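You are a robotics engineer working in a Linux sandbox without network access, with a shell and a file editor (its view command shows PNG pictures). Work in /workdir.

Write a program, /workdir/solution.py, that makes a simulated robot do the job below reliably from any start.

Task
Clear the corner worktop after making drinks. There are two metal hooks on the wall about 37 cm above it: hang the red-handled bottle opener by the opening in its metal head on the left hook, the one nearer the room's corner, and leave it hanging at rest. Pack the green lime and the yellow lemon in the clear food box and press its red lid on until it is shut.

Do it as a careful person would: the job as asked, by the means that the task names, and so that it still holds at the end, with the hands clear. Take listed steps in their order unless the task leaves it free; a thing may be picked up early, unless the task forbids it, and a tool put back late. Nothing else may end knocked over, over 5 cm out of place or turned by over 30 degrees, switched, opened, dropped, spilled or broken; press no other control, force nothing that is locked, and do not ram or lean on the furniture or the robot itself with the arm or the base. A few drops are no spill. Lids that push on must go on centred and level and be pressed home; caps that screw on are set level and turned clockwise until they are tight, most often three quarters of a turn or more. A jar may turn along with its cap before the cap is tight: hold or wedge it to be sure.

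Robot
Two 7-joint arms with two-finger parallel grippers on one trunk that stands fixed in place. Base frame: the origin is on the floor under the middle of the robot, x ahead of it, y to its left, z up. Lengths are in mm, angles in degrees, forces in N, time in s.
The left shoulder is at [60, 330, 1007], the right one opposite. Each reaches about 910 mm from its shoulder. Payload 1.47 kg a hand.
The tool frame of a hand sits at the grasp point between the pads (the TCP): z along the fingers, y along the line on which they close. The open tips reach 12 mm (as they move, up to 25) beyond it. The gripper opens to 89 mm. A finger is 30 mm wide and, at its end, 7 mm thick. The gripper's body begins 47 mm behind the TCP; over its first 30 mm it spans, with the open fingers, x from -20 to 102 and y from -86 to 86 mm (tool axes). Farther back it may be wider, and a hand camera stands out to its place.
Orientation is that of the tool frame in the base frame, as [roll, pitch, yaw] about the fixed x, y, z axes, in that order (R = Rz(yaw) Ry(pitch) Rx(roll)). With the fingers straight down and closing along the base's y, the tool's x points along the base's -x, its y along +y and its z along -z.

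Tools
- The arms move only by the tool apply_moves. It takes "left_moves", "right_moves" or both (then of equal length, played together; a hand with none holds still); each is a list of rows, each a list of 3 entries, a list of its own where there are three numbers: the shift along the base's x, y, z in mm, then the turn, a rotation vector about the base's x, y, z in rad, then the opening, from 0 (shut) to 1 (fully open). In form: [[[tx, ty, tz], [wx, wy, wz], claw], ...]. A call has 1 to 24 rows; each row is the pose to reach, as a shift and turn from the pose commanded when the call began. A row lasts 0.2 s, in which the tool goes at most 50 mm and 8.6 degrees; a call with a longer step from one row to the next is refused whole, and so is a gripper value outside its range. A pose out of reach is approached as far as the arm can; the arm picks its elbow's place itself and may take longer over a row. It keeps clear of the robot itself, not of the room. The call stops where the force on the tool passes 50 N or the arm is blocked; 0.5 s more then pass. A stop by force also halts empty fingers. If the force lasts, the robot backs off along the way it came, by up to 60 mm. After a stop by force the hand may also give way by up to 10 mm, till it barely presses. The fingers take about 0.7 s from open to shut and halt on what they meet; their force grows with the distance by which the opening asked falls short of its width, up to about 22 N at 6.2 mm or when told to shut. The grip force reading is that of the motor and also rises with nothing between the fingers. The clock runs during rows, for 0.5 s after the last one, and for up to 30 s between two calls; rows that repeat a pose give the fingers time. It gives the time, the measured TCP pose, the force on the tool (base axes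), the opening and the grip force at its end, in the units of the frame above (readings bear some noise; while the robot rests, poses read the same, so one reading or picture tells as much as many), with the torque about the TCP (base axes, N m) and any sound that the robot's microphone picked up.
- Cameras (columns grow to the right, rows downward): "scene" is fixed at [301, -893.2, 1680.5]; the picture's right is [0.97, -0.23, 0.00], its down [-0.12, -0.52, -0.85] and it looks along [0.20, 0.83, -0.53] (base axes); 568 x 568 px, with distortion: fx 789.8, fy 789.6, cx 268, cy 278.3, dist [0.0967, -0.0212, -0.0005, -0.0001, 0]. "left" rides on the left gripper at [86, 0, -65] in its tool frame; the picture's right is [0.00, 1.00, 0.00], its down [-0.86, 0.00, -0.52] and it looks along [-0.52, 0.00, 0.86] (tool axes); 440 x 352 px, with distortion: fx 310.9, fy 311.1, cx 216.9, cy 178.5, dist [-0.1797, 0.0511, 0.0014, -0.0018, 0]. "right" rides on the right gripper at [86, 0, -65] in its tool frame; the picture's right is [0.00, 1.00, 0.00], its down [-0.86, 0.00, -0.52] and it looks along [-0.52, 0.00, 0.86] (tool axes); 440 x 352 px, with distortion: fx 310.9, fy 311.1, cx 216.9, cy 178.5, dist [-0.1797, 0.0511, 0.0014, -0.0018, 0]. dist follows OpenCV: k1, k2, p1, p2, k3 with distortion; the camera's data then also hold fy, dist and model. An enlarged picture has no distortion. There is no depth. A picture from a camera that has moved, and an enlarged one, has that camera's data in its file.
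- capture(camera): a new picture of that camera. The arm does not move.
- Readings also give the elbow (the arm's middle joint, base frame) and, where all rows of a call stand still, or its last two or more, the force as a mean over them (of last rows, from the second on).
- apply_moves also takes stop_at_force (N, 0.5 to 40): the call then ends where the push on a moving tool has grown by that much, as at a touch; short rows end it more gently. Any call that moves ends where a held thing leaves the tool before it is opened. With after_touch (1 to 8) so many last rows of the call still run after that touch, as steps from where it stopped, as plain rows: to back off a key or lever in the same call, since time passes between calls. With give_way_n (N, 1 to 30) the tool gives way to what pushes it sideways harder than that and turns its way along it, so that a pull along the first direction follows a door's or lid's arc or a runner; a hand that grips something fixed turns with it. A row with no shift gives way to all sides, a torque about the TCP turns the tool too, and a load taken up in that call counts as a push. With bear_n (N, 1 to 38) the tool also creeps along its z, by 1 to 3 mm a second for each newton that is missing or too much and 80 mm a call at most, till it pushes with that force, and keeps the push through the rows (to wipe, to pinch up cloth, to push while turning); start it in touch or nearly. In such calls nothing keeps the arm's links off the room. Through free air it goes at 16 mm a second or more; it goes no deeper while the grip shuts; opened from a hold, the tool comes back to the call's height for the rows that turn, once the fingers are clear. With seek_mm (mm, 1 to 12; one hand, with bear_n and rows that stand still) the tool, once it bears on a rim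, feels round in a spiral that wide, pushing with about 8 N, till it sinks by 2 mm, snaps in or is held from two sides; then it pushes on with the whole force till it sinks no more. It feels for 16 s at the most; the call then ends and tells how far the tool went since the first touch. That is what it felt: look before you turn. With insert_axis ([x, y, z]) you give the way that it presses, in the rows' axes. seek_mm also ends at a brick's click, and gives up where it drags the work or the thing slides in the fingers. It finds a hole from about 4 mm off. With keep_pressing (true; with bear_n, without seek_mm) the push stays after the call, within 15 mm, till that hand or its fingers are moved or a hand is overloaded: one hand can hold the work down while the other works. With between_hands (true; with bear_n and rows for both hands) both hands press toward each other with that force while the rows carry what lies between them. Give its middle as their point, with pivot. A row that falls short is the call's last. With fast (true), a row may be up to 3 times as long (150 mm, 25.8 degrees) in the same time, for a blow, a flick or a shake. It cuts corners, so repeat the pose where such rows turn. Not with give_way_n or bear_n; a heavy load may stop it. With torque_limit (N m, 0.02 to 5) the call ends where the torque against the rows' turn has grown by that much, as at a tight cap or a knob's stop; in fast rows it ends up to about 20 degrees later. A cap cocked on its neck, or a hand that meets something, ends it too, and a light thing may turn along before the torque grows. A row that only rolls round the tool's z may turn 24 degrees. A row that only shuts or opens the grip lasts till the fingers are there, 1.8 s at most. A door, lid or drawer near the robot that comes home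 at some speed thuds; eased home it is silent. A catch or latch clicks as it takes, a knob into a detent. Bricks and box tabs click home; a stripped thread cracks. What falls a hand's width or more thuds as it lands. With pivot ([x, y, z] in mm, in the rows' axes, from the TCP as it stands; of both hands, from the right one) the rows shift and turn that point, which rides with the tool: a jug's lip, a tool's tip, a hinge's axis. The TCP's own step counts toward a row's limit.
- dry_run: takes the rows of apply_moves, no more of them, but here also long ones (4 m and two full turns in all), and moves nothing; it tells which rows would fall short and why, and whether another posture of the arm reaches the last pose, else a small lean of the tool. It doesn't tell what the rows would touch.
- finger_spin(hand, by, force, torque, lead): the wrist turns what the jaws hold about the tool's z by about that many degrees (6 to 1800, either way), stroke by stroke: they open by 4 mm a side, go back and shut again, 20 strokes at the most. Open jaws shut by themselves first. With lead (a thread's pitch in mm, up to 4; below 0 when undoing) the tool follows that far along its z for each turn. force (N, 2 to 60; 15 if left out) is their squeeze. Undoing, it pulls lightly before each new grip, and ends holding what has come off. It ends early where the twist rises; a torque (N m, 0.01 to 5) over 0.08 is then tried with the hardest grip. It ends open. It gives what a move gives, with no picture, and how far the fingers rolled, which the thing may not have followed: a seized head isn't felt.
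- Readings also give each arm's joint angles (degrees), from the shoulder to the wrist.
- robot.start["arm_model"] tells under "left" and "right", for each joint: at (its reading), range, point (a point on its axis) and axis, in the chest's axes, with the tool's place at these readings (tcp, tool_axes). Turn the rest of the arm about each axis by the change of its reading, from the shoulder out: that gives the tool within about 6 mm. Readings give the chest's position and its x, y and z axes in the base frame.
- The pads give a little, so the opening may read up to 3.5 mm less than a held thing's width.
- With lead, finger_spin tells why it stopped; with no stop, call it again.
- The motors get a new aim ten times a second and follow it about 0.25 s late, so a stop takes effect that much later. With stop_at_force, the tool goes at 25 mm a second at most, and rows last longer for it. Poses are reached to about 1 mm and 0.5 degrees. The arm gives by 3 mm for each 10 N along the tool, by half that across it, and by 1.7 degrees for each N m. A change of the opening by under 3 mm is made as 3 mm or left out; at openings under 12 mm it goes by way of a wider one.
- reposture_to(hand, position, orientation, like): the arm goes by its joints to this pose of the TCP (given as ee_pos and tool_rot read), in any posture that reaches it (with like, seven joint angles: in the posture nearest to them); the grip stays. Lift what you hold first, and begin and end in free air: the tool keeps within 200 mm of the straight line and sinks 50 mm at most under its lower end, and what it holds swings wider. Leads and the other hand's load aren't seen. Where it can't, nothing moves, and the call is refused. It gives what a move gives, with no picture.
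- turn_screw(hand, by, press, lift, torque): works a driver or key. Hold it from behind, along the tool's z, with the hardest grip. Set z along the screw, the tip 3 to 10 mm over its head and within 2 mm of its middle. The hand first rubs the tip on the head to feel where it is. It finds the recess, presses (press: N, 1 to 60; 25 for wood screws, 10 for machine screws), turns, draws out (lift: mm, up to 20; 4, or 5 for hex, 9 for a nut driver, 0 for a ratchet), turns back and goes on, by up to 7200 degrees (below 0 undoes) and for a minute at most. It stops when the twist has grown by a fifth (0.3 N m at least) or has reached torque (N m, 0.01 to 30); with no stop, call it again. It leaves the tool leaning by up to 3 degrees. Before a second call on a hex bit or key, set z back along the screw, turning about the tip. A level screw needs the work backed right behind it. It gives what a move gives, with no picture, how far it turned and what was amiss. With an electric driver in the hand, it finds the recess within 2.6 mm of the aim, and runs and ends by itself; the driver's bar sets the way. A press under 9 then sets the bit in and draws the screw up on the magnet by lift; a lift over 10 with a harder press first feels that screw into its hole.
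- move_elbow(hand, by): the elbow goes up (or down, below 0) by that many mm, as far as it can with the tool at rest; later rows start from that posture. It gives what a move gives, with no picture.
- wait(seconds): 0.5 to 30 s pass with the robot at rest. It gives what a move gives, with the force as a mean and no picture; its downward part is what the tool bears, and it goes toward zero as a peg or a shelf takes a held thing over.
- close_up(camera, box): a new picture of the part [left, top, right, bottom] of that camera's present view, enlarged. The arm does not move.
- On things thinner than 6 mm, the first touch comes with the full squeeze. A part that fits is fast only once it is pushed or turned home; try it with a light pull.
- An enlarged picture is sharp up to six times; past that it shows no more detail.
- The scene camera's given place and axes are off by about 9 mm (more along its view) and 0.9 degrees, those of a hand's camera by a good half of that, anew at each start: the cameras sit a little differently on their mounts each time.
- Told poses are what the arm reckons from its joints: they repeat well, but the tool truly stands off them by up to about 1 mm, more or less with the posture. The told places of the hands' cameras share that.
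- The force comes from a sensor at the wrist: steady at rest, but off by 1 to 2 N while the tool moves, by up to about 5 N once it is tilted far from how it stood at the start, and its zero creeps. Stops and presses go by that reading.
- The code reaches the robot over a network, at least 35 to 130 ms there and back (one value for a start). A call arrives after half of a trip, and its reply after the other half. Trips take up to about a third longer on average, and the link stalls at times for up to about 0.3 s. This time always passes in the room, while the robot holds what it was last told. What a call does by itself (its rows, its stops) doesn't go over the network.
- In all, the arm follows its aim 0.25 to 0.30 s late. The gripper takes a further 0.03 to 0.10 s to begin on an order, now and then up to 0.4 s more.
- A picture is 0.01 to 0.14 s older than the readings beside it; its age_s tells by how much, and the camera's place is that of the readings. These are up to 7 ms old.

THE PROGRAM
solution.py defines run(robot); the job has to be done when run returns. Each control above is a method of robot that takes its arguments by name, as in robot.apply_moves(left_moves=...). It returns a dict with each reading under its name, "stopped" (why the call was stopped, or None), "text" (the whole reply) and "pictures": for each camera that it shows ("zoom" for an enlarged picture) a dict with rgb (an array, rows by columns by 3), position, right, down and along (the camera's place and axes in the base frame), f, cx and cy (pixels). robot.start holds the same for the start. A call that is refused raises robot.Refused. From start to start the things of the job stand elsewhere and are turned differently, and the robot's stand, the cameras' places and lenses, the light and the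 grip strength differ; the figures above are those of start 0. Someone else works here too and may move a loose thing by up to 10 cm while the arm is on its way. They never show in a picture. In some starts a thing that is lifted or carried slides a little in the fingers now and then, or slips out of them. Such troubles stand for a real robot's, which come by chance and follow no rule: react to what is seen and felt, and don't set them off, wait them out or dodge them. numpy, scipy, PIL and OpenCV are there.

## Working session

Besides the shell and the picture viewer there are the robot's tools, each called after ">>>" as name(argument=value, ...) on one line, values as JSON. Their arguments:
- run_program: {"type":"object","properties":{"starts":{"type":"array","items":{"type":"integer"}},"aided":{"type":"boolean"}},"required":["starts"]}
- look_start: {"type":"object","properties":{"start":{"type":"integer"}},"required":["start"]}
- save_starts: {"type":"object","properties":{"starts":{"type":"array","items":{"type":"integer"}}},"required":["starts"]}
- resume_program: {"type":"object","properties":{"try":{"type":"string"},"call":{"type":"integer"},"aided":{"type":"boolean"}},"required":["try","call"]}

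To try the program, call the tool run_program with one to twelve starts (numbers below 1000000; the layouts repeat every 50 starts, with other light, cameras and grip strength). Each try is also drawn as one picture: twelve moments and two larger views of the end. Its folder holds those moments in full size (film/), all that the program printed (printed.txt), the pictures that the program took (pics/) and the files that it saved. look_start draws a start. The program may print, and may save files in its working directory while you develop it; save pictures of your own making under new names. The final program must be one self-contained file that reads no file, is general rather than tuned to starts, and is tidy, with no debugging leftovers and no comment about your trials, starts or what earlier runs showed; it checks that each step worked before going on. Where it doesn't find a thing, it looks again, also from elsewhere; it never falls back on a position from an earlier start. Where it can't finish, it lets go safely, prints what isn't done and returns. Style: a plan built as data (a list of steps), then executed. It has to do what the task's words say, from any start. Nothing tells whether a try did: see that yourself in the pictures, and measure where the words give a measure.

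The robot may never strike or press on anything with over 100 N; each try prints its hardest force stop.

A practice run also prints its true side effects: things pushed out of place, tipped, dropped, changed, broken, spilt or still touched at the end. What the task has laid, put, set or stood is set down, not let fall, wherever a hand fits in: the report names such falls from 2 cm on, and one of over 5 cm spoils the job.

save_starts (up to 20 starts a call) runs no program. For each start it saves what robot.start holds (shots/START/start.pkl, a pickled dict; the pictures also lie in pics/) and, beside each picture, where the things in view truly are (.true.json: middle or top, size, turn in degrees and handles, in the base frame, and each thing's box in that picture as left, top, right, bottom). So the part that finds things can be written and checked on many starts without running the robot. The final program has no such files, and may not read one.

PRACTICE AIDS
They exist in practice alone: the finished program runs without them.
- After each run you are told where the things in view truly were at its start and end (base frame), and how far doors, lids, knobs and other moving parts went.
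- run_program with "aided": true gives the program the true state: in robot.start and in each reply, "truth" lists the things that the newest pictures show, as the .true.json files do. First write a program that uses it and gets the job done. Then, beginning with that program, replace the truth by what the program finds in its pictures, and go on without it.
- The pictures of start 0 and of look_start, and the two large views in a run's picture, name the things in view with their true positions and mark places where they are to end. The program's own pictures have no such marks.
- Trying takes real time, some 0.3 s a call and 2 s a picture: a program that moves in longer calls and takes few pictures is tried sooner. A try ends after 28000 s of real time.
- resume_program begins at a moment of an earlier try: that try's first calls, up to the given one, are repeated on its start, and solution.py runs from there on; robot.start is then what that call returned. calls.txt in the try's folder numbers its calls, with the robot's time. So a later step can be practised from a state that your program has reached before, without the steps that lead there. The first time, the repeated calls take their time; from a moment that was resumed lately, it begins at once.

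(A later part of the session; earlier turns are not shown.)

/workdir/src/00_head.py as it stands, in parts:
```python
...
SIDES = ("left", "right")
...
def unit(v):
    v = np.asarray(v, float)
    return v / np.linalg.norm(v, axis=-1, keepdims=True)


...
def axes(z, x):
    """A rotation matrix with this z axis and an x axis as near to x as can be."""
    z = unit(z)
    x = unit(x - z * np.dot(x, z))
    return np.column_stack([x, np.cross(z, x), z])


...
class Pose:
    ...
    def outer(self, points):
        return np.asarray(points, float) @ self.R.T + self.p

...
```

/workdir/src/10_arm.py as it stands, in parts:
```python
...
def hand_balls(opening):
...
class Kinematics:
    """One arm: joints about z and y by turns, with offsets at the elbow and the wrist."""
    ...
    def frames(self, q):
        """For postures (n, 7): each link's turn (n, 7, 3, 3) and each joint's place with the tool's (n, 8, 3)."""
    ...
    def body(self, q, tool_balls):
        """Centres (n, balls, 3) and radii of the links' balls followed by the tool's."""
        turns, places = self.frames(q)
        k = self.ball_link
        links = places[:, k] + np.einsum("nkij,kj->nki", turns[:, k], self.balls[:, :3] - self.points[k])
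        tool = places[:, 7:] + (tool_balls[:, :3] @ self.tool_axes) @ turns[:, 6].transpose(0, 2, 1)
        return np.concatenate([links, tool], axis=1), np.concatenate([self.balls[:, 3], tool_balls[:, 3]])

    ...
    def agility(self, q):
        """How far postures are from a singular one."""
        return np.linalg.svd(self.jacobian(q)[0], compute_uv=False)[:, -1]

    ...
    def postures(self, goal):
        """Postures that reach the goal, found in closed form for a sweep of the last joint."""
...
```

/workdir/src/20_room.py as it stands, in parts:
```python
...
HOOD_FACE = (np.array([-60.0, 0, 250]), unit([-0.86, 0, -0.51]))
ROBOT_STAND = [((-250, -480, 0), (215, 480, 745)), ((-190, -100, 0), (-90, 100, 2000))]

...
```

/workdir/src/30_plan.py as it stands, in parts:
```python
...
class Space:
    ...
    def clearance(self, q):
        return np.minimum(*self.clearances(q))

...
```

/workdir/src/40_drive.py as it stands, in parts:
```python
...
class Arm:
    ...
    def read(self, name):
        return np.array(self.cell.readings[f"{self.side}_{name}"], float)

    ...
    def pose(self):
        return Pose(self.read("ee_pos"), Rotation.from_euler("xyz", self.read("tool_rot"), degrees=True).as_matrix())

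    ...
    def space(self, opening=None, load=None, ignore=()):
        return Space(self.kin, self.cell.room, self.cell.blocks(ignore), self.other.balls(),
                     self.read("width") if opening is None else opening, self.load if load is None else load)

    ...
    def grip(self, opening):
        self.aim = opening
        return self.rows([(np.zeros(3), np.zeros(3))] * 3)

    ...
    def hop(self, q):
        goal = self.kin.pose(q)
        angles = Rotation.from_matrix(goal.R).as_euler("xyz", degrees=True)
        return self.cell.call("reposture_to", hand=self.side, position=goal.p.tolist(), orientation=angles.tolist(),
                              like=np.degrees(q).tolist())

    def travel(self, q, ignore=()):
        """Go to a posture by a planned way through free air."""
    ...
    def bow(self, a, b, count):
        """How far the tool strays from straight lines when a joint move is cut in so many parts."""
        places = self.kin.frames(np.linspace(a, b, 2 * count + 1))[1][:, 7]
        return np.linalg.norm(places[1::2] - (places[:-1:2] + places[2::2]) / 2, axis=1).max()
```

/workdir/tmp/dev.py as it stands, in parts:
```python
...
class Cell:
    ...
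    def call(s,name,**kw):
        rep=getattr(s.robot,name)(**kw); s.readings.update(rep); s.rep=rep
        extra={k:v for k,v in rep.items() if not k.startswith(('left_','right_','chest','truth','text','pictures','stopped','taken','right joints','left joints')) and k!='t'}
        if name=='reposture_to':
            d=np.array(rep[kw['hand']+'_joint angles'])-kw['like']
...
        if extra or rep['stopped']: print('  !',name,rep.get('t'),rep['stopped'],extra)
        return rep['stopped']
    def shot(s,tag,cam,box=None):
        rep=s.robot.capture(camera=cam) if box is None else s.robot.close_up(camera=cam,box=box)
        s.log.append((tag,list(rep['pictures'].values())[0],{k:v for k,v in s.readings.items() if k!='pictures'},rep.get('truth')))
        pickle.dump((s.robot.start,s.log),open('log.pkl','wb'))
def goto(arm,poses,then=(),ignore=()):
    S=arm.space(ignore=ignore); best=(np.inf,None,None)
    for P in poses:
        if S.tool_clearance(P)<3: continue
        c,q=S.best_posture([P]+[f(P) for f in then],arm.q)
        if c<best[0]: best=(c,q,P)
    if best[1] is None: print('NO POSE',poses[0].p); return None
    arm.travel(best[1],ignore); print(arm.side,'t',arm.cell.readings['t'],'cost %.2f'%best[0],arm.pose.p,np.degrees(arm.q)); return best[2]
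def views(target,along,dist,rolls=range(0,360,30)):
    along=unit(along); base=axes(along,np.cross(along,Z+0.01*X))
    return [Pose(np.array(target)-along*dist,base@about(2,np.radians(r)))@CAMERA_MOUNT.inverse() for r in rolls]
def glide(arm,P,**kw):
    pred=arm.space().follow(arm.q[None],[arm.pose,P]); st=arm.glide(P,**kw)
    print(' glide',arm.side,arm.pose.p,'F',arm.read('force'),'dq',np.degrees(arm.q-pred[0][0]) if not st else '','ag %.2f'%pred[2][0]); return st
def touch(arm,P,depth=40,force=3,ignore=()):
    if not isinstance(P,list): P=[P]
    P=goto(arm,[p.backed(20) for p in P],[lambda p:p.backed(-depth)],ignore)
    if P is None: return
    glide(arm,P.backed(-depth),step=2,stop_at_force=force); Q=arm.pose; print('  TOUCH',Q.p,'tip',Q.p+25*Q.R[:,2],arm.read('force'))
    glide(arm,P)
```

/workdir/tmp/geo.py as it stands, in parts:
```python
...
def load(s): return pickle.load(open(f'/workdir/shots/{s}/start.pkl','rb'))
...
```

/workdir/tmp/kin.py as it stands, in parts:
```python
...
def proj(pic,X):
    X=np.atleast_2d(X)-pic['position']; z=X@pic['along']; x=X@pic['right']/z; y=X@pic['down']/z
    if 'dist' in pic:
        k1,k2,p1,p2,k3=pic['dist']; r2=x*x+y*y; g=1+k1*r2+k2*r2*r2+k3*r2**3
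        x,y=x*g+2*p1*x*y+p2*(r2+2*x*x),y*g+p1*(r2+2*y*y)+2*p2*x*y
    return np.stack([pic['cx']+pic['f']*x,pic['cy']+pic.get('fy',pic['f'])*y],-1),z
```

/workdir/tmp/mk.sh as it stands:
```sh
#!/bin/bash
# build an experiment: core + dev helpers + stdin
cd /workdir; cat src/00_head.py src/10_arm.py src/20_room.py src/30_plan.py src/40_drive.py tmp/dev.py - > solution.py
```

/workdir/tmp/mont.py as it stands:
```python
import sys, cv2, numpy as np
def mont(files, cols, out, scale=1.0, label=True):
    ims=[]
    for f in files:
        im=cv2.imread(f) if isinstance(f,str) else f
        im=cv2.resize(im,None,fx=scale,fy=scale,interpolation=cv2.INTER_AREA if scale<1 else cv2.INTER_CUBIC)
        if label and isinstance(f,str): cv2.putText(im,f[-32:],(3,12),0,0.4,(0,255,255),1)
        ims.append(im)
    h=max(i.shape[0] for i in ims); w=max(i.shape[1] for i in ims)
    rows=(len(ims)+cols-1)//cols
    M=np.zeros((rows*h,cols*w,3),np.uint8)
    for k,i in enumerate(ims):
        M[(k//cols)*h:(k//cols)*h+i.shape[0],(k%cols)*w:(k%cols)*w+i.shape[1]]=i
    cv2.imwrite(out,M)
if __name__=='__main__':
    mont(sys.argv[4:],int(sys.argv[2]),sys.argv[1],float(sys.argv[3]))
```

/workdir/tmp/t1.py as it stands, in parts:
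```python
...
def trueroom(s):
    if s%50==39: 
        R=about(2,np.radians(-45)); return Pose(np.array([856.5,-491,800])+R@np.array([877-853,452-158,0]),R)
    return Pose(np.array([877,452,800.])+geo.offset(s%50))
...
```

>>> run_program(starts=[7])

```text
start 7: the program ran to its end; ended at 277 s after 221 calls; force stops 0; side effects: none; picture: runs/010_start7/film.png
truly, at the start (base frame, mm): bottle opener middle [848.0, 226.0, 812.0], turned -63.0 degrees; left corner hook top [903.0, 158.0, 1172.0], turned -90.0 degrees; lime middle [657.0, 216.0, 823.0], turned 96.0 degrees; food box middle [485.0, 17.0, 830.0], turned 4.0 degrees; lemon middle [765.0, -81.0, 828.0], turned 178.0 degrees; light switch middle [505.0, 440.0, 1236.0], turned to 6.0 degrees (shut -6.0, open 6.0)
truly, at the end (base frame, mm): bottle opener middle [848.0, 226.0, 812.0], turned -63.0 degrees; left corner hook top [903.0, 158.0, 1172.0], turned -90.0 degrees; lime middle [657.0, 216.0, 823.0], turned 96.0 degrees; food box middle [485.0, 17.0, 830.0], turned 4.0 degrees; lemon middle [765.0, -81.0, 828.0], turned 178.0 degrees; light switch middle [505.0, 440.0, 1236.0], turned to 6.0 degrees (shut -6.0, open 6.0)
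truly, parts that move: light switch turns from -6 (shut) to 6 (open) degrees: 6 at the start, 6 to 6 on the way, 6 at the end
]
  hop dev [-90. -10.   0.  80.   0. -84. -90.] [ 5.4 -0.1 -4.   0.1 -1.   0.1 -1.2]
  hop dev [-90. -10.   0.  80.   0. -92. -90.] [ 5.7 -0.1 -4.4  0.1 -1.4  0.1 -1.1]
SWEEP [-90. -10.   0.  80.   0. -92. -90.] None own 56 31 18 [-84.3 -10.1  -4.4  80.1  -1.4 -91.9 -91.1]
  hop dev [ -90.  -10.    0.   80.    0.  110. -135.] [ 6.  -0.2 -4.9  0.1 -0.9  0.   0.7]
  hop dev [ -90.  -10.    0.   80.    0.  116. -135.] [ 6.4 -0.1 -5.3  0.1 -0.7 -0.1  0.8]
  hop dev [ -90.  -10.    0.   80.    0.  152. -135.] [ 3.3 -0.1 -2.9  0.   0.3 -0.1  0.9]
  hop dev [ -90.  -10.    0.   80.    0.  158. -135.] [ 3.8 -0.1 -3.2  0.   0.4 -0.1  1.3]
  hop dev [ -90.  -10.    0.   80.    0.  164. -135.] [ 4.2 -0.1 -3.6 -0.1  0.6  0.   1.6]
  hop dev [ -90.  -10.    0.   80.    0.  170. -135.] [ 4.5 -0.1 -4.   0.   1.3 -0.2  2.1]
SWEEP [ -90.  -10.    0.   80.    0.  176. -135.] refused own -13 29 18 [ -85.5  -10.1   -4.    80.     1.3  169.8 -132.9]
  hop dev [ -90.  -10.    0.   80.    0.  110. -135.] [ 3.9  0.2 -3.3 -0.3 -0.5  0.2  0.5]
  hop dev [ -90.  -10.    0.   80.    0.  -20. -135.] [-6.6 -0.1  3.6 -0.2 -6.1  0.4  8.3]
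SWEEP [ -90.  -10.    0.   80.    0.  -92. -135.] None own 54 36 19 [ -87.7  -10.1   -1.8   80.2   -0.6  -92.  -135.6]
  hop dev [ -90.  -10.    0.   80.    0.  -20. -135.] [ 3.7  0.1 -2.4 -0.1  1.9 -0.2 -3.1]
  hop dev [ -90.  -10.    0.   80.    0.  110. -165.] [ 6.2 -0.1 -5.   0.  -1.1  0.1  0.8]
  hop dev [ -90.  -10.    0.   80.    0.  116. -165.] [ 6.8 -0.4 -5.3  0.5 -1.2 -0.3  1. ]
  hop dev [ -90.  -10.    0.   80.    0.  122. -165.] [ 7.3 -0.2 -5.9  0.2 -0.9 -0.2  1. ]
  hop dev [ -90.  -10.    0.   80.    0.  128. -165.] [ 7.8 -0.3 -6.3  0.1 -0.8 -0.2  1.3]
  hop dev [ -90.  -10.    0.   80.    0.  134. -165.] [ 8.3 -0.3 -6.6  0.1 -0.7 -0.1  1.6]
  hop dev [ -90.  -10.    0.   80.    0.  140. -165.] [ 8.8 -0.2 -7.2  0.  -0.4  0.   1.6]
  hop dev [ -90.  -10.    0.   80.    0.  146. -165.] [ 9.3 -0.4 -7.5  0.3 -0.2 -0.2  2. ]
  hop dev [ -90.  -10.    0.   80.    0.  152. -165.] [ 4.7 -0.2 -3.8  0.1  0.  -0.1  1.1]
SWEEP [ -90.  -10.    0.   80.    0.  158. -165.] refused own -5 41 17 [ -85.3  -10.2   -3.8   80.1    0.   151.9 -163.9]
  hop dev [ -90.  -10.    0.   80.    0.  110. -165.] [ 8.5  0.2 -7.  -0.4 -1.1  0.4  1.1]
SWEEP [ -90.  -10.    0.   80.    0.  -92. -165.] None own 47 36 18 [ -89.6  -10.3   -0.3   80.5   -0.2  -92.  -165.1]
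SWEEP [-90. -50.   0. 175.   0.  20.   0.] None own 65 23 3 [-90.3 -50.    0.5 175.2   0.4  19.6  -0.2]
```

```bash
cd /workdir && grep -v "hop dev" runs/010_start7/printed.txt | cut -c1-200 | head -40; grep -c "hop dev" runs/010_start7/printed.txt
```

```text
SWEEP [-90. -10.   0.  80.   0. 176.   0.] refused own -35 37 18 [-88.7 -10.1  -1.3  79.9   0.4 170.    0.6]
SWEEP [-90. -10.   0.  80.   0. -92.   0.] None own 60 38 18 [-88.8 -10.3  -1.   80.5  -0.3 -92.   -0.2]
SWEEP [-90. -10.   0.  80.   0. 176.  45.] refused own -13 31 18 [-89.6 -10.   -0.4  79.9   0.2 170.   45.1]
SWEEP [-90. -10.   0.  80.   0. -92.  45.] None own 60 29 18 [-82.3 -10.6  -5.7  80.7  -1.8 -91.8  43.3]
SWEEP [-90. -10.   0.  80.   0. 164.  90.] refused own -1 55 17 [-91.4 -10.1   1.2  79.9  -0.1 158.   89.7]
SWEEP [-90. -10.   0.  80.   0. -92.  90.] None own 56 29 18 [-88.5 -10.   -1.1  79.8  -0.2 -91.9  89.4]
SWEEP [-90. -10.   0.  80.   0. 176. 135.] refused own -13 31 18 [-85.7 -10.1  -3.7  79.9   0.9 170.  136.9]
SWEEP [-90. -10.   0.  80.   0. -92. 135.] None own 55 36 18 [-83.5 -10.   -4.7  80.   -1.3 -92.  133.3]
SWEEP [-90. -10.   0.  80.   0. 158. 165.] refused own -5 41 17 [-88.6 -10.2  -1.2  80.2   0.  151.9 165.4]
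SWEEP [-90. -10.   0.  80.   0. -92. 165.] None own 47 36 18 [-85.2 -10.1  -3.5  80.2  -1.1 -91.9 163.9]
SWEEP [-90. -10.   0.  80.   0. 176. -45.] refused own -13 36 19 [-88.3 -10.1  -1.5  80.1   0.5 170.  -44.1]
SWEEP [-90. -10.   0.  80.   0. -92. -45.] None own 59 36 21 [-88.2 -10.2  -1.4  80.3  -0.5 -92.2 -45.4]
SWEEP [-90. -10.   0.  80.   0. 164. -90.] refused own -1 48 17 [-82.4 -10.1  -6.3  80.1   0.6 157.9 -87.7]
SWEEP [-90. -10.   0.  80.   0. -92. -90.] None own 56 31 18 [-84.3 -10.1  -4.4  80.1  -1.4 -91.9 -91.1]
SWEEP [ -90.  -10.    0.   80.    0.  176. -135.] refused own -13 29 18 [ -85.5  -10.1   -4.    80.     1.3  169.8 -132.9]
SWEEP [ -90.  -10.    0.   80.    0.  -92. -135.] None own 54 36 19 [ -87.7  -10.1   -1.8   80.2   -0.6  -92.  -135.6]
SWEEP [ -90.  -10.    0.   80.    0.  158. -165.] refused own -5 41 17 [ -85.3  -10.2   -3.8   80.1    0.   151.9 -163.9]
SWEEP [ -90.  -10.    0.   80.    0.  -92. -165.] None own 47 36 18 [ -89.6  -10.3   -0.3   80.5   -0.2  -92.  -165.1]
SWEEP [-90. -50.   0. 175.   0.  20.   0.] None own 65 23 3 [-90.3 -50.    0.5 175.2   0.4  19.6  -0.2]
95
```

```bash
cd /workdir && sed -i 's/own.min(axis=1) + 10\])/own.min(axis=1) - 8])/' src/30_plan.py && python3 - <<'E'
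import re
s=open('/workdir/tmp/dev.py').read()
s=s.replace("""            if abs(d).max()>3: print('  hop dev',np.array(kw['like']),d)""","""            a=s.arms[kw['hand']]; cc=a.kin.body(np.radians([kw['like'],rep[kw['hand']+'_joint angles']]),hand_balls(88))[0]; e=np.linalg.norm(cc[0]-cc[1],axis=1)[9:].max()
            if e>8: print('  hop dev %.0f'%e,np.array(kw['like']),d)""")
open('/workdir/tmp/dev.py','w').write(s)
E
tmp/mk.sh <<'E'
def run(robot):
    room=Pose(np.array([877-50,452+50,800.])); c=Cell(robot,room); L,R=c.arms['left'],c.arms['right']
    c.things=[('all',(Pose(np.array([500,100,830.])),np.array([400,500,35])))]
    R.travel(np.radians([-10,-30,0,100,0,90,0]))
    goto(L,views([200,-330,1230],[-0.15,-1,0],650)); c.shot('a','left')
    for q in ([-10,-30,0,100,0,90,90],[-20,-30,0,100,-90,90,0],[-40,-30,0,100,90,90,0],[-90,-20,0,90,0,90,0],[-10,40,-85,60,0,20,0]):
        R.travel(np.radians(q)); c.shot('a','left')
    P=goto(R,[Pose(np.array([450,-230,1050.]),axes(-Z,-X))])
    goto(L,views(P.p+[0,0,60],[0,-1,0],400)); box=[110,66,330,286]; c.shot('h','left',box)
    glide(R,Pose(P.p,axes(-Z,-Y))); c.shot('h','left',box)
    for w in (65,45,22,0):
        R.grip(w); print(R.read('width')); c.shot('h','left',box)
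    goto(R,views(room.outer([-350,-700,700]),[1,0.6,0.6],400)); c.shot('r','right')
    R.travel(np.radians([-10,-30,0,100,0,90,0]))
    goto(L,views(room.outer([-350,-700,600]),[0.3,-1,0.4],500)); c.shot('r','left')
    goto(L,views(room.outer([-350,-300,750]),[1,0,0.8],400)); c.shot('r','left')
    L.grip(0)
    touch(L,[Pose(room.outer([-45,-200,250]),axes(X,x)) for x in (Z,-Z)])
    touch(L,[Pose(room.outer([-350,-45,200]),axes(Y,x)) for x in (X,-X,Z,-Z)])
    c.things=[]
    touch(L,[Pose(room.outer([-250,-200,45]),axes(-Z,-X))])
E
```

```text
(no output)
```

>>> run_program(starts=[18])

```text
start 18: the program crashed; ended at 10 s after 6 calls; force stops 0; side effects: none; picture: runs/011_start18/film.png
truly, at the start (base frame, mm): bottle opener middle [518.0, 436.0, 812.0], turned -162.0 degrees; left corner hook top [803.0, 208.0, 1172.0], turned -90.0 degrees; lime middle [370.0, 373.0, 823.0], turned 5.0 degrees; food box middle [386.0, 63.0, 830.0], turned 173.0 degrees; lemon middle [671.0, 39.0, 828.0], turned -2.0 degrees
truly, at the end (base frame, mm): bottle opener middle [518.0, 436.0, 812.0], turned -162.0 degrees; lime middle [370.0, 373.0, 823.0], turned 5.0 degrees; food box middle [386.0, 63.0, 830.0], turned 173.0 degrees; lemon middle [671.0, 39.0, 828.0], turned -2.0 degrees
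  hop dev 10 [ 67.7  32.9 -50.1 101.6 -36.1 139.8 -91.7] [-2.8 -1.3  3.3 -0.5 -0.1  1.3  2. ]
  hop dev 208 [ 63.9  60.9 -73.2 111.3 -51.4 142.7 -71.3] [-45.1 -30.5  57.1 -10.3  12.9  31.6  50.9]
Traceback (most recent call last):
  File "solution.py", line 520, in run
    goto(L,views([200,-330,1230],[-0.15,-1,0],650)); c.shot('a','left')
    ~~~~^^^^^^^^^^^^^^^^^^^^^^^^^^^^^^^^^^^^^^^^^^^
  File "solution.py", line 503, in goto
    arm.travel(best[1],ignore); print(arm.side,'t',arm.cell.readings['t'],'cost %.2f'%best[0],arm.pose.p,np.degrees(arm.q)); return best[2]
    ~~~~~~~~~~^^^^^^^^^^^^^^^^
  File "solution.py", line 466, in travel
    stopped = self.hop(a + (b - a) * k / count)
  File "solution.py", line 455, in hop
    return self.cell.call("reposture_to", hand=self.side, position=goal.p.tolist(), orientation=angles.tolist(),
           ~~~~~~~~~~~~~~^^^^^^^^^^^^^^^^^^^^^^^^^^^^^^^^^^^^^^^^^^^^^^^^^^^^^^^^^^^^^^^^^^^^^^^^^^^^^^^^^^^^^^^
  File "solution.py", line 484, in call
    rep=getattr(s.robot,name)(**kw); s.readings.update(rep); s.rep=rep
Refused: it found no way there; nothing moved
```

```bash
cd /workdir && tmp/mk.sh <<'E'
def run(robot):
    room=Pose(np.array([877+50,452,800.])); c=Cell(robot,room); L,R=c.arms['left'],c.arms['right']
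    c.things=[('all',(Pose(np.array([600,100,830.])),np.array([300,500,35])))]
    base=np.array([-90,-10,0,80,0,90,0.]); R.travel(np.radians(base))
    def tr(q):
        try: R.hop(np.radians(q)); print('want',np.array(q,float),'got',np.degrees(R.q),R.read('elbow'))
        except robot.Refused as e: print('refused',q)
    # self-motion of the right arm in the aisle
    P=R.pose; Q=R.kin.postures(P); Q=Q[np.abs(Q[:,4])<1.7]; Q=Q[np.abs(Q[:,2])<2]; Q=Q[Q[:,1]*Q[:,2]*np.sign(Q[:,6])>=0]
    Q=R.kin.postures(P); q=R.q
    for sgn in (1,-1):
        R.hop(np.radians(base)); q=np.radians(base)
        for t7 in np.radians(np.arange(8,70,8)*sgn):
            cand=Q[np.abs(Q[:,6]-t7)<0.01]
            if not len(cand): break
            q=cand[np.abs(cand-q).sum(1).argmin()]; tr(np.degrees(q))
    R.hop(np.radians(base))
    R.travel(np.radians([-60,20,0,60,0,60,0]))
    goto(R,views([-50,0,1100],[-0.35,1,-0.1],800)); c.shot('a','right')
    goto(R,views([0,0,1200],[-0.0,1,-0.1],850)); c.shot('a','right')
    goto(R,views([300,300,1300],[0.1,1,0],750)); c.shot('a','right')
E
```

```text
(no output)
```

>>> run_program(starts=[7])

```text
start 7: the program ran to its end; ended at 48 s after 32 calls; force stops 0; side effects: none; picture: runs/012_start7/film.png
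truly, at the start (base frame, mm): bottle opener middle [848.0, 226.0, 812.0], turned -63.0 degrees; left corner hook top [903.0, 158.0, 1172.0], turned -90.0 degrees; lime middle [657.0, 216.0, 823.0], turned 96.0 degrees; food box middle [485.0, 17.0, 830.0], turned 4.0 degrees; lemon middle [765.0, -81.0, 828.0], turned 178.0 degrees; light switch middle [505.0, 440.0, 1236.0], turned to 6.0 degrees (shut -6.0, open 6.0)
truly, at the end (base frame, mm): bottle opener middle [848.0, 226.0, 812.0], turned -63.0 degrees; left corner hook top [903.0, 158.0, 1172.0], turned -90.0 degrees; lime middle [657.0, 216.0, 823.0], turned 96.0 degrees; food box middle [485.0, 17.0, 830.0], turned 4.0 degrees; lemon middle [765.0, -81.0, 828.0], turned 178.0 degrees; light switch middle [505.0, 440.0, 1236.0], turned to 6.0 degrees (shut -6.0, open 6.0)
truly, parts that move: light switch turns from -6 (shut) to 6 (open) degrees: 6 at the start, 6 to 6 on the way, 6 at the end; left hob knob turns from 0 (shut) to 160 (open) degrees: 0 at the start, 0 to 0 on the way, 0 at the end
want [-41.4 -13.8 -37.9  80.  -11.8  90.7   8. ] got [-41.9 -14.  -37.4  80.3 -11.9  90.4   8. ] [  16. -334. 1301.]
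want [-15.8 -21.4 -51.6  79.3 -23.9  93.9  16. ] got [-17.6 -20.8 -50.7  79.6 -23.   93.3  15.4] [ -21.9 -346.9 1293. ]
  hop dev 8 [  0.8 -30.7 -54.2  78.  -37.   99.7  24. ] [-2.3  1.2  0.2  0.5  1.8 -1.2 -1.1]
want [  0.8 -30.7 -54.2  78.  -37.   99.7  24. ] got [ -1.5 -29.5 -54.   78.5 -35.2  98.5  22.9] [ -57.8 -369.1 1276.9]
  hop dev 9 [ 15.9 -41.7 -50.5  76.3 -52.3 109.3  32. ] [-2.2  1.2 -0.5  0.6  1.9 -1.7 -0.9]
want [ 15.9 -41.7 -50.5  76.3 -52.3 109.3  32. ] got [ 13.7 -40.5 -51.   76.9 -50.4 107.6  31.1] [ -91.  -409.1 1251. ]
  hop dev 15 [ 36.9 -56.7 -37.4  74.  -76.8 128.2  40. ] [-3.1  1.9 -2.3  0.2  4.  -3.  -0.7]
want [ 36.9 -56.7 -37.4  74.  -76.8 128.2  40. ] got [ 33.8 -54.8 -39.7  74.2 -72.8 125.2  39.3] [-100.8 -478.  1209.1]
want [-137.6  -13.5   36.6   80.    11.7   90.7   -8. ] got [-131.3  -12.7   31.9   80.3   10.1   90.3   -6.8] [  94.9 -333.1 1303. ]
  hop dev 19 [-164.1  -21.    51.2   79.3   23.8   93.9  -16. ] [ 7.8  2.9 -3.5  0.5 -4.  -1.5  2.7]
want [-164.1  -21.    51.2   79.3   23.8   93.9  -16. ] got [-156.3  -18.1   47.7   79.8   19.8   92.4  -13.3] [ 128.1 -343.  1296.2]
want [  -1.1   30.3 -125.8   78.    36.9   99.7  -24. ] got [   0.1   29.5 -125.8   78.1   35.7   99.1  -23.2] [ 177.9 -372.  1276.8]
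  hop dev 14 [ -16.2   41.3 -129.3   76.3   52.2  109.2  -32. ] [ 3.  -2.4  1.3  0.2 -3.5 -2.3  1.8]
want [ -16.2   41.3 -129.3   76.3   52.2  109.2  -32. ] got [ -13.2   38.9 -128.    76.5   48.7  106.9  -30.2] [ 205. -407. 1255.]
  hop dev 90 [ -37.2   56.2 -142.2   74.    76.5  128.   -40. ] [ 18.9 -13.3  12.    1.9 -22.1 -17.2   7.2]
want [ -37.2   56.2 -142.2   74.    76.5  128.   -40. ] got [ -18.3   42.9 -130.2   75.9   54.4  110.8  -32.8] [ 212.9 -423.  1245. ]
right t 36.9 cost 0.76 [ 213.5 -647.8 1145.6] [-12.4  62.6 -69.4  74.7 -35.9 145.4  32.4]
right t 39.5 cost 0.31 [  20.5 -749.1 1239.7] [-56.9  68.1 -68.2  53.5 -63.8 144.7  31.7]
right t 47.6 cost 0.73 [ 216.3 -344.7 1335.3] [-55.5 -36.2 -14.8 107.   60.  140.5  52.6]
```

```bash
cd /workdir && cat > tmp/v2.py <<'E'
import sys; sys.path.insert(0,'/workdir/tmp')
from t1 import *
from kin import proj
from mont import mont
def drawballs(im,pic,B,sc,col=(0,0,255)):
    M=np.zeros(im.shape[:2],np.uint8)
    for b in B:
        c,r=b[:3],b[3]; v=c-pic['position']; d=np.linalg.norm(v); v/=d
        if d<r*1.5 or v@pic['along']<0.65: continue
        e1=unit(np.cross(v,[0.1,0.2,1])); e2=np.cross(v,e1); th=np.linspace(0,6.28,24)[:,None]
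        uv,z=proj(pic,c+r*(np.cos(th)*e1+np.sin(th)*e2)); cv2.fillConvexPoly(M,((uv+.5)*sc).astype(np.int32),255)
    cs,_=cv2.findContours(M,cv2.RETR_LIST,cv2.CHAIN_APPROX_NONE); cv2.drawContours(im,cs,-1,col,1)
def line(im,pic,a,b,sc,col=(0,255,0)):
    P=np.linspace(a,b,60); uv,z=proj(pic,P); ok=(unit(P-pic['position'])@pic['along']>0.68)
    for i in range(59):
        if ok[i] and ok[i+1]: cv2.line(im,tuple(((uv[i]+.5)*sc).astype(int).tolist()),tuple(((uv[i+1]+.5)*sc).astype(int).tolist()),col,1)
def show(run,s,tags,sc=1.4,cols=3,gamma=0.8,extra=None):
    st,LOG=pickle.load(open(f'/workdir/runs/{run}/log.pkl','rb')); ims=[]; room=trueroom(s)
    for tag,pic,rep,_ in LOG:
        if tag not in tags: continue
        im=cv2.resize(np.ascontiguousarray(pic['rgb'][...,::-1]),None,fx=sc,fy=sc); im=(255*(im/255.)**gamma).astype(np.uint8)
        for x in SIDES:
            if np.linalg.norm(pic['position']-rep[x+'_ee_pos'])<120: continue
            c,r=Kinematics(st,x).body(np.radians([rep[x+'_joint angles']]),hand_balls(rep[x+'_width'])); drawballs(im,pic,np.column_stack([c[0],r]),sc)
        if extra: extra(im,pic,room,sc)
        ims.append(im)
    mont(ims,cols,'/workdir/tmp/m1.png',1)
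    return LOG
E
cd tmp; python3 -c "
from v2 import *
def ex(im,pic,room,sc):
    line(im,pic,np.array([-140,0,740.]),np.array([-140,0,2000.]),sc); line(im,pic,np.array([0,0,740.]),np.array([0,0,2000.]),sc,(255,0,0))
show('012_start7',7,'a',extra=ex)"
```

```text
(no output)
```

View /workdir/tmp/m1.png

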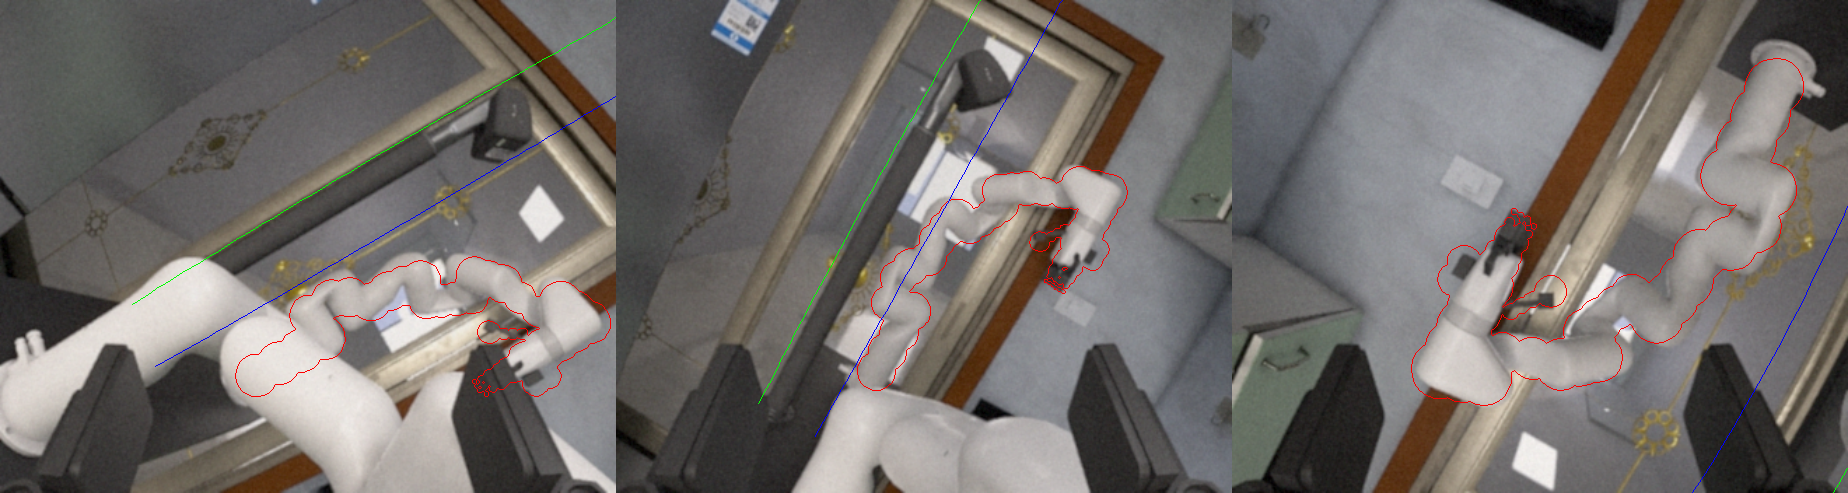

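```bash
cd /workdir && sed -i 's/((-190, -100, 0), (-90, 100, 2000))/((-160, -50, 0), (-70, 50, 2000)), ((-160, -130, 1520), (0, 130, 2000))/' src/20_room.py && tmp/mk.sh <<'E'
def run(robot):
    room=Pose(np.array([877+50,452,800.])); c=Cell(robot,room); L,R=c.arms['left'],c.arms['right']
    c.things=[('all',(Pose(np.array([600,100,830.])),np.array([300,500,35])))]
    base=np.array([-70,10,0,80,0,70,0.]); R.travel(np.radians(base))
    rng=np.random.default_rng(1); D=[]; S=R.space()
    lo=np.radians([-130,-60,-110,30,-120,-40,-160]); hi=np.radians([-10,80,110,150,120,150,160])
    while len(D)<400:
        q0=R.q; q=q0+rng.normal(size=7)*np.radians(rng.choice([6,12,25]))
        if (q<lo).any() or (q>hi).any():
            q=np.clip(q,lo+0.1,hi-0.1)
        line=np.linspace(q0,q,12)
        if S.clearance(line[3:]).min()<20 or R.bow(q0,q,1)>40 or R.kin.pose(q).p[2]<850: continue
        t0=c.readings['t']; goal=R.kin.pose(q)
        try:
            rep=robot.reposture_to(hand='right',position=goal.p.tolist(),orientation=Rotation.from_matrix(goal.R).as_euler('xyz',degrees=True).tolist(),like=np.degrees(q).tolist()); c.readings.update(rep)
            D.append((q0,q,R.q,rep['t']-t0,rep['stopped']))
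        except robot.Refused as e: D.append((q0,q,None,0,str(e)))
    pickle.dump(D,open('hops.pkl','wb'))
E
```

```text
(no output)
```

>>> run_program(starts=[7])

```text
start 7: the program ran to its end; ended at 600 s after 404 calls; force stops 0; side effects: none; picture: runs/013_start7/film.png
truly, at the start (base frame, mm): bottle opener middle [848.0, 226.0, 812.0], turned -63.0 degrees; left corner hook top [903.0, 158.0, 1172.0], turned -90.0 degrees; lime middle [657.0, 216.0, 823.0], turned 96.0 degrees; food box middle [485.0, 17.0, 830.0], turned 4.0 degrees; lemon middle [765.0, -81.0, 828.0], turned 178.0 degrees; light switch middle [505.0, 440.0, 1236.0], turned to 6.0 degrees (shut -6.0, open 6.0)
truly, at the end (base frame, mm): bottle opener middle [848.0, 226.0, 812.0], turned -63.0 degrees; left corner hook top [903.0, 158.0, 1172.0], turned -90.0 degrees; lime middle [657.0, 216.0, 823.0], turned 96.0 degrees; food box middle [485.0, 17.0, 830.0], turned 4.0 degrees; lemon middle [765.0, -81.0, 828.0], turned 178.0 degrees; light switch middle [505.0, 440.0, 1236.0], turned to 6.0 degrees (shut -6.0, open 6.0); left pan support middle [695.0, -462.0, 835.0], turned 0.0 degrees
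truly, parts that move: light switch turns from -6 (shut) to 6 (open) degrees: 6 at the start, 6 to 6 on the way, 6 at the end; left hob knob turns from 0 (shut) to 160 (open) degrees: 0 at the start, 0 to 0 on the way, 0 at the end; right wall cupboard door turns from 0 (shut) to 100 (open) degrees: 0 at the start, 0 to 0 on the way, 0 at the end
```

```bash
cd /workdir/tmp && cat > t3.py <<'E'
from t1 import *
np.set_printoptions(precision=0,suppress=True,linewidth=190)
D=pickle.load(open(sys.argv[1],'rb')); K=Kinematics(geo.load(7),'right'); E=[]
for q0,q,g,t,st in D:
    if g is None: print('refused',np.degrees(q0),np.degrees(q)); continue
    cc=K.body(np.array([q,g]),hand_balls(88))[0]; e=np.linalg.norm(cc[0]-cc[1],axis=1)[9:].max(); E.append(e)
    if e>25 or st: print('%3.0f'%e,'from',np.degrees(q0),'want',np.degrees(q),'dev',np.degrees(g-q),'ag %.2f'%K.agility(q[None])[0],'t %.1f'%t,K.frames(q[None])[1][0,3]-K.shoulder,st or '')
print(np.percentile(E,[50,75,90,95,99]))
E
python3 t3.py ../runs/013_start7/hops.pkl | tail -45
```

```text
 27 from [ -17.  -52. -101.   64.   17.  101.  -11.] want [-43. -52. -90.  62.  10. 104.  -3.] dev [ 0.  5. -8. -0.  7.  1. -4.] ag 0.20 t 1.5 [-204.  117.  182.] 
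133 from [-50. -46. -90.  58.  -2. 123.  20.] want [-46. -54. -90.  43.  21. 111.  16.] dev [ -4.   6.   2.  13. -20.   9.   3.] ag 0.11 t 1.0 [-204.  133.  171.] stopped (right hand): the arm was blocked; the commanded pose is now the measured one
 48 from [-50. -48. -88.  56.   1. 121.  19.] want [-47. -52. -90.  53.   0. 113.  16.] dev [-5.  4.  4.  7.  2.  1.  1.] ag 0.16 t 1.8 [-196.  131.  181.] stopped (right hand): the arm was blocked (forearm on something outside); the commanded pose is now the measured one
121 from [-52. -48. -86.  60.   2. 114.  18.] want [-50. -50. -84.  40.  24. 107.  -1.] dev [ -3.   2.   2.  15. -10.   1.   8.] ag 0.10 t 2.0 [-181.  136.  193.] stopped (right hand): the arm was blocked (forearm on something outside); the commanded pose is now the measured one
176 from [-56. -46. -83.  55.  14. 103.  12.] want [-45. -42. -99.  36.   8.  81.  37.] dev [ -9.  -4.  15.  17.   5.  19. -21.] ag 0.06 t 1.0 [-179.  105.  214.] stopped (right hand): the arm was blocked; the commanded pose is now the measured one
refused [-41. -40. -81.  45.  24. 134.  25.] [-42. -54. -81.  36.  41. 133.  17.]
refused [-17.  -8. -56.  64.  15. 143. 106.] [-16.  24. -35.  44.  70. 144.  91.]
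155 from [-28.  46. -53.  66. -39. 144.  78.] want [-29.  56. -69.  87. -43. 129.  77.] dev [-37. -21.  61.  -5. -19.  26.  23.] ag 0.39 t 1.8 [ 198. -167.  146.] 
refused [ -74.   42.  -70.   79. -102.   54.  124.] [-100.   60.  -53.   54.  -98.   91.  147.]
 40 from [ -64.   35.  -74.   81. -100.   55.  122.] want [ -67.   38.  -90.   91. -103.   47.  126.] dev [-1. -9.  9.  0. -6.  8. -3.] ag 0.31 t 1.9 [  23. -187.  230.] 
 32 from [-59.   0.  41.  41. -39.  50.  43.] want [-50.  -2.  41.  36. -31.  58.  45.] dev [  3.   4.   8.  -6. -12.   5.   1.] ag 0.04 t 1.4 [ 44.   1. 294.] 
 33 from [-47.   2.  49.  30. -43.  62.  46.] want [-57.   1.  39.  34. -31.  53.  44.] dev [  6.   4.   5.  -7. -11.   5.   0.] ag 0.04 t 0.9 [ 54. -23. 292.] 
 26 from [-52.   6.  44.  27. -42.  58.  44.] want [-53.   3.  53.  36. -34.  55.  45.] dev [13.  3. -5. -6. -8.  4.  1.] ag 0.03 t 1.2 [ 61. -12. 291.] 
 46 from [-40.   6.  47.  30. -42.  59.  46.] want [-58.  -1.  45.  30. -17.  44.  45.] dev [ 13.   6.   5.  -8. -20.   5.   3.] ag 0.02 t 2.9 [ 47.  -5. 294.] 
 27 from [-38. -34.  48. 144. -23.   1.  88.] want [-77. -54.  61. 116. -36.  -7.  65.] dev [  1.   2.  -1.  -3. -18.   2.  15.] ag 0.30 t 2.3 [ -4. 227. 192.] 
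 26 from [-70. -52.  64. 102. -44.  11.  87.] want [-69. -58.  59. 101. -50.  12.  95.] dev [  3.   5.   2.  -2. -10.   4.   6.] ag 0.29 t 1.9 [-43. 234. 179.] 
243 from [-72. -48.  59.  99. -70.  18.  96.] want [-81. -59.  58. 102. -70.  16.  87.] dev [ 52.  48.  -5.   1. -45.  48.  -2.] ag 0.24 t 2.5 [  8. 241. 174.] 
 91 from [ -39.  -26.   71.  128. -114.   68.  104.] want [-41. -54.  51. 132. -80.  66. 113.] dev [ 17.  13.  -5.   0. -10.  16.   1.] ag 0.41 t 1.3 [-139.  173.  198.] 
refused [ -9.  -4.  65. 122. -93. 136. 100.] [ -40.  -28.   74.  144. -114.  125.  130.]
refused [-37. -33.  28. 108. -92.  80. 113.] [ -34.  -53.   41.  121. -105.   76.  113.]
 54 from [ -86.  -53.   61.  143. -100.  118.  138.] want [ -76.  -54.   58.  133. -104.  111.  135.] dev [ 8.  9. -2.  1. -7. 10. -3.] ag 0.40 t 1.1 [-10. 226. 194.] 
188 from [-46. -19.  86. 132. -82. 131.  44.] want [-77. -51.  62. 128. -67. 103.  26.] dev [ 41.  33. -20.  -2. -18.  34.   8.] ag 0.41 t 1.8 [ -2. 217. 204.] 
[  3.   5.   9.  18. 134.]
```

```bash
cd /workdir/tmp && cat > t4.py <<'E'
from t1 import *
np.set_printoptions(precision=0,suppress=True,linewidth=190)
D=pickle.load(open('../runs/013_start7/hops.pkl','rb')); K=Kinematics(geo.load(7),'right')
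def sw(q):
    P=K.frames(q[None])[1][0]-K.shoulder; w=unit(P[4]); e=P[3]-w*(P[3]@w); u=unit(Z-w*w[2]); return np.degrees(np.arctan2(np.cross(u,e)@w,u@e)),P[3],P[4],P[7]
rows=[]
for q0,q,g,t,st in D:
    if g is not None and st: continue
    e=999 if g is None else np.linalg.norm(np.diff(K.body(np.array([q,g]),hand_balls(88))[0],axis=0)[0],axis=1)[9:].max()
    rows.append((e,q,g))
for q,g in (([63.9,60.9,-73.2,111.3,-51.4,142.7,-71.3],[18.8,30.4,-16.1,101,-38.5,174.3,-20.4]),):
    m=np.array([-1,1,-1,1,-1,1,-1])*-1*np.array([1,-1,1,-1,1,-1,1]); rows.append((208,np.radians(q),np.radians(g)))
rows.append((90,np.radians([-37.2,56.2,-142.2,74,76.5,128,-40]),np.radians([-18.3,42.9,-130.2,75.9,54.4,110.8,-32.8])))
for q in ([-12.4,62.6,-69.4,74.7,-35.9,145.4,32.4],[-56.9,68.1,-68.2,53.5,-63.8,144.7,31.7],[36.9,-56.7,-37.4,74,-76.8,128.2,40]): rows.append((5,np.radians(q),np.radians(q)))
for e,q,g in sorted(rows,key=lambda r:-abs(sw(r[1])[0])):
    s=sw(q)
    if (abs(s[0])>62 and K.agility(q[None])[0]>0.05) or e>35: print('%3.0f'%e,np.degrees(q),'sw %.0f'%s[0],'-> %.0f'%sw(g)[0] if g is not None else '','E',s[1],'W',s[2],'T',s[3])
E
python3 t4.py | head -60
```

```text
  8 [-96. -44.   1.  83.  29.  56.  26.] sw -159 -> -166 E [ 19. 164. 248.] W [  5.   9. 563.] T [  58. -234.  632.]
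  5 [ 37. -57. -37.  74. -77. 128.  40.] sw 110 -> 110 E [-158. -159.  196.] W [ -52. -312.  493.] T [  -3. -453.  282.]
 90 [ -37.   56. -142.   74.   76.  128.  -40.] sw -109 -> -77 E [ 156. -159.  197.] W [  46. -312.  494.] T [  -2. -452.  282.]
  9 [-121.  -41.    9.   75.   24.   46.   38.] sw -108 -> -105 E [ 85. 126. 256.] W [ 61.  -7. 580.] T [  27. -234.  697.]
  3 [-50. -46.  29.  76. -16.  30.  58.] sw -96 -> -96 E [-95. 152. 238.] W [ 75. 191. 543.] T [262. 143. 713.]
  1 [-55. -50.  41.  81. -20.  17.  53.] sw -91 -> -91 E [-87. 182. 219.] W [120. 258. 492.] T [310. 279. 666.]
  2 [-16. -42. -73.  36.  38. 130.  43.] sw 87 -> 87 E [-192.    2.  228.] W [-407.  -74.  495.] T [-177. -188.  465.]
999 [-42. -54. -81.  36.  41. 133.  17.] sw 86  E [-207.  119.  178.] W [-483.  187.  384.] T [-331.  -21.  401.]
  2 [-22. -17.  -4.  36.  63. 106.  77.] sw 84 -> 90 E [-35.  10. 295.] W [ -5. -13. 645.] T [199. 143. 617.]
  6 [-34. -42. -78.  33.  30. 145.   8.] sw 84 -> 87 E [-185.   65.  224.] W [-421.   81.  484.] T [-249.  -88.  390.]
  2 [-43. -45. -80.  36.  29. 140.  26.] sw 82 -> 83 E [-183.  100.  212.] W [-432.  147.  455.] T [-293.  -58.  380.]
  4 [-69. -48. -28.  91.  21. 114. 144.] sw 82 -> 81 E [-90. 164. 231.] W [-186.  -33.  505.] T [ -29. -170.  354.]
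  2 [-78. -40. -31.  76.  21. 140. 125.] sw 81 -> 81 E [-59. 145. 253.] W [-197.   11.  547.] T [-63. -85. 348.]
243 [-81. -59.  58. 102. -70.  16.  87.] sw -78 -> -12 E [  8. 241. 174.] W [318. 195. 333.] T [550. 117. 416.]
  3 [-81. -59.  61. 102. -29.  -0.  90.] sw -78 -> -78 E [ 10. 243. 171.] W [325. 206. 321.] T [568. 208. 408.]
  3 [-30. -40. -79.  40.  30. 127.  44.] sw 78 -> 79 E [-184.   46.  229.] W [-418.   -0.  487.] T [-255. -189.  423.]
 26 [-69. -58.  59. 101. -50.  12.  95.] sw -77 -> -71 E [-43. 234. 179.] W [271. 262. 335.] T [517. 260. 412.]
  9 [-69. -38. -20.  78.  37. 101. 148.] sw 74 -> 71 E [-67. 128. 260.] W [-118.  -46.  561.] T [  71. -202.  481.]
  4 [-40. -54. -89.  55.   3. 112.   9.] sw 73 -> 74 E [-215.  113.  172.] W [-526.   68.  329.] T [-464. -153.  212.]
  3 [-43. -42. -87.  39.  23. 131.  30.] sw 72 -> 74 E [-177.   94.  220.] W [-432.  120.  460.] T [-339. -100.  361.]
  4 [-41. -40. -82.  45.  25. 135.  24.] sw 72 -> 74 E [-171.   81.  230.] W [-421.   54.  475.] T [-281. -133.  365.]
  5 [-82. -43. -37.  88.   8. 129. 124.] sw 71 -> 71 E [-54. 164. 242.] W [-237.    1.  494.] T [-142. -116.  284.]
  2 [-56. -46. -84.  55.  15. 103.  12.] sw 71 -> 72 E [-160.  141.  208.] W [-448.  148.  408.] T [-460.  -99.  332.]
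 11 [-71. -54.  64. 102. -39.  10.  83.] sw -70 -> -68 E [-28. 227. 190.] W [299. 246. 317.] T [550. 247. 376.]
  1 [-62. -52.  67.  96. -12.   4.  94.] sw -69 -> -69 E [-59. 215. 197.] W [248. 320. 332.] T [474. 405. 422.]
 11 [-50. -48. -86.  58.  -4. 123.  21.] sw 69 -> 65 E [-179.  133.  197.] W [-483.  104.  372.] T [-424.  -76.  196.]
 27 [-43. -52. -90.  62.  10. 104.  -3.] sw 67 -> 58 E [-204.  117.  182.] W [-517.   46.  325.] T [-466. -186.  223.]
  2 [-74. -40. -25.  87.  29. 104. 147.] sw 66 -> 66 E [-64. 142. 254.] W [-154.  -61.  526.] T [  -0. -228.  404.]
 27 [-77. -54.  61. 116. -36.  -7.  65.] sw -65 -> -64 E [ -4. 227. 192.] W [322. 131. 280.] T [577. 125. 318.]
  7 [-76. -54.  70. 113. -50.  -7.  86.] sw -64 -> -65 E [ -9. 232. 186.] W [335. 198. 247.] T [591. 234. 236.]
  3 [-71. -47.  58.  99. -71.  18.  97.] sw -64 -> -65 E [-21. 200. 220.] W [297. 194. 369.] T [540. 145. 441.]
  7 [-72. -51.  63. 108. -49. -10.  90.] sw -64 -> -64 E [-22. 216. 204.] W [312. 193. 308.] T [561. 257. 335.]
  7 [-16. -39. -98.  36.  51. 126.   2.] sw 64 -> 68 E [-197.    1.  223.] W [-443.  -70.  463.] T [-241. -232.  454.]
999 [ -34.  -53.   41.  121. -105.   76.  113.] sw -62  E [-156.  146.  207.] W [164. 195. 345.] T [262.  50. 534.]
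 54 [ -76.  -54.   58.  133. -104.  111.  135.] sw -59 -> -47 E [-10. 226. 194.] W [297.  58. 221.] T [213. -52. 439.]
 91 [-41. -54.  51. 132. -80.  66. 113.] sw -58 -> -39 E [-139.  173.  198.] W [207. 189. 255.] T [362.   5. 348.]
208 [ 64.  61. -73. 111. -51. 143. -71.] sw -57 -> -8 E [161. 214. 129.] W [461.  71.  16.] T [271. -16. 168.]
188 [-77. -51.  62. 128. -67. 103.  26.] sw -56 -> -15 E [ -2. 217. 204.] W [318.  75. 225.] T [ 211. -142.  315.]
155 [-29.  56. -69.  87. -43. 129.  77.] sw -53 -> -5 E [ 198. -167.  146.] W [ 172. -514.  100.] T [ -36. -369.  152.]
 40 [ -67.   38.  -90.   91. -103.   47.  126.] sw -47 -> -35 E [  23. -187.  230.] W [-277. -362.  285.] T [-517. -374.  379.]
999 [-100.   60.  -53.   54.  -98.   91.  147.] sw -45  E [ -87. -258.  121.] W [-320. -519.  135.] T [-490. -463.  321.]
999 [ -40.  -28.   74.  144. -114.  125.  130.] sw -28  E [-63. 117. 266.] W [232. 201.  95.] T [322.  88. 309.]
999 [-16.  24. -35.  44.  70. 144.  91.] sw -20  E [144. -72. 250.] W [ 366. -243.  462.] T [410. -55. 291.]
 46 [-58.  -1.  45.  30. -17.  44.  45.] sw -5 -> -166 E [ 47.  -5. 294.] W [145. -21. 631.] T [343. -99. 777.]
```

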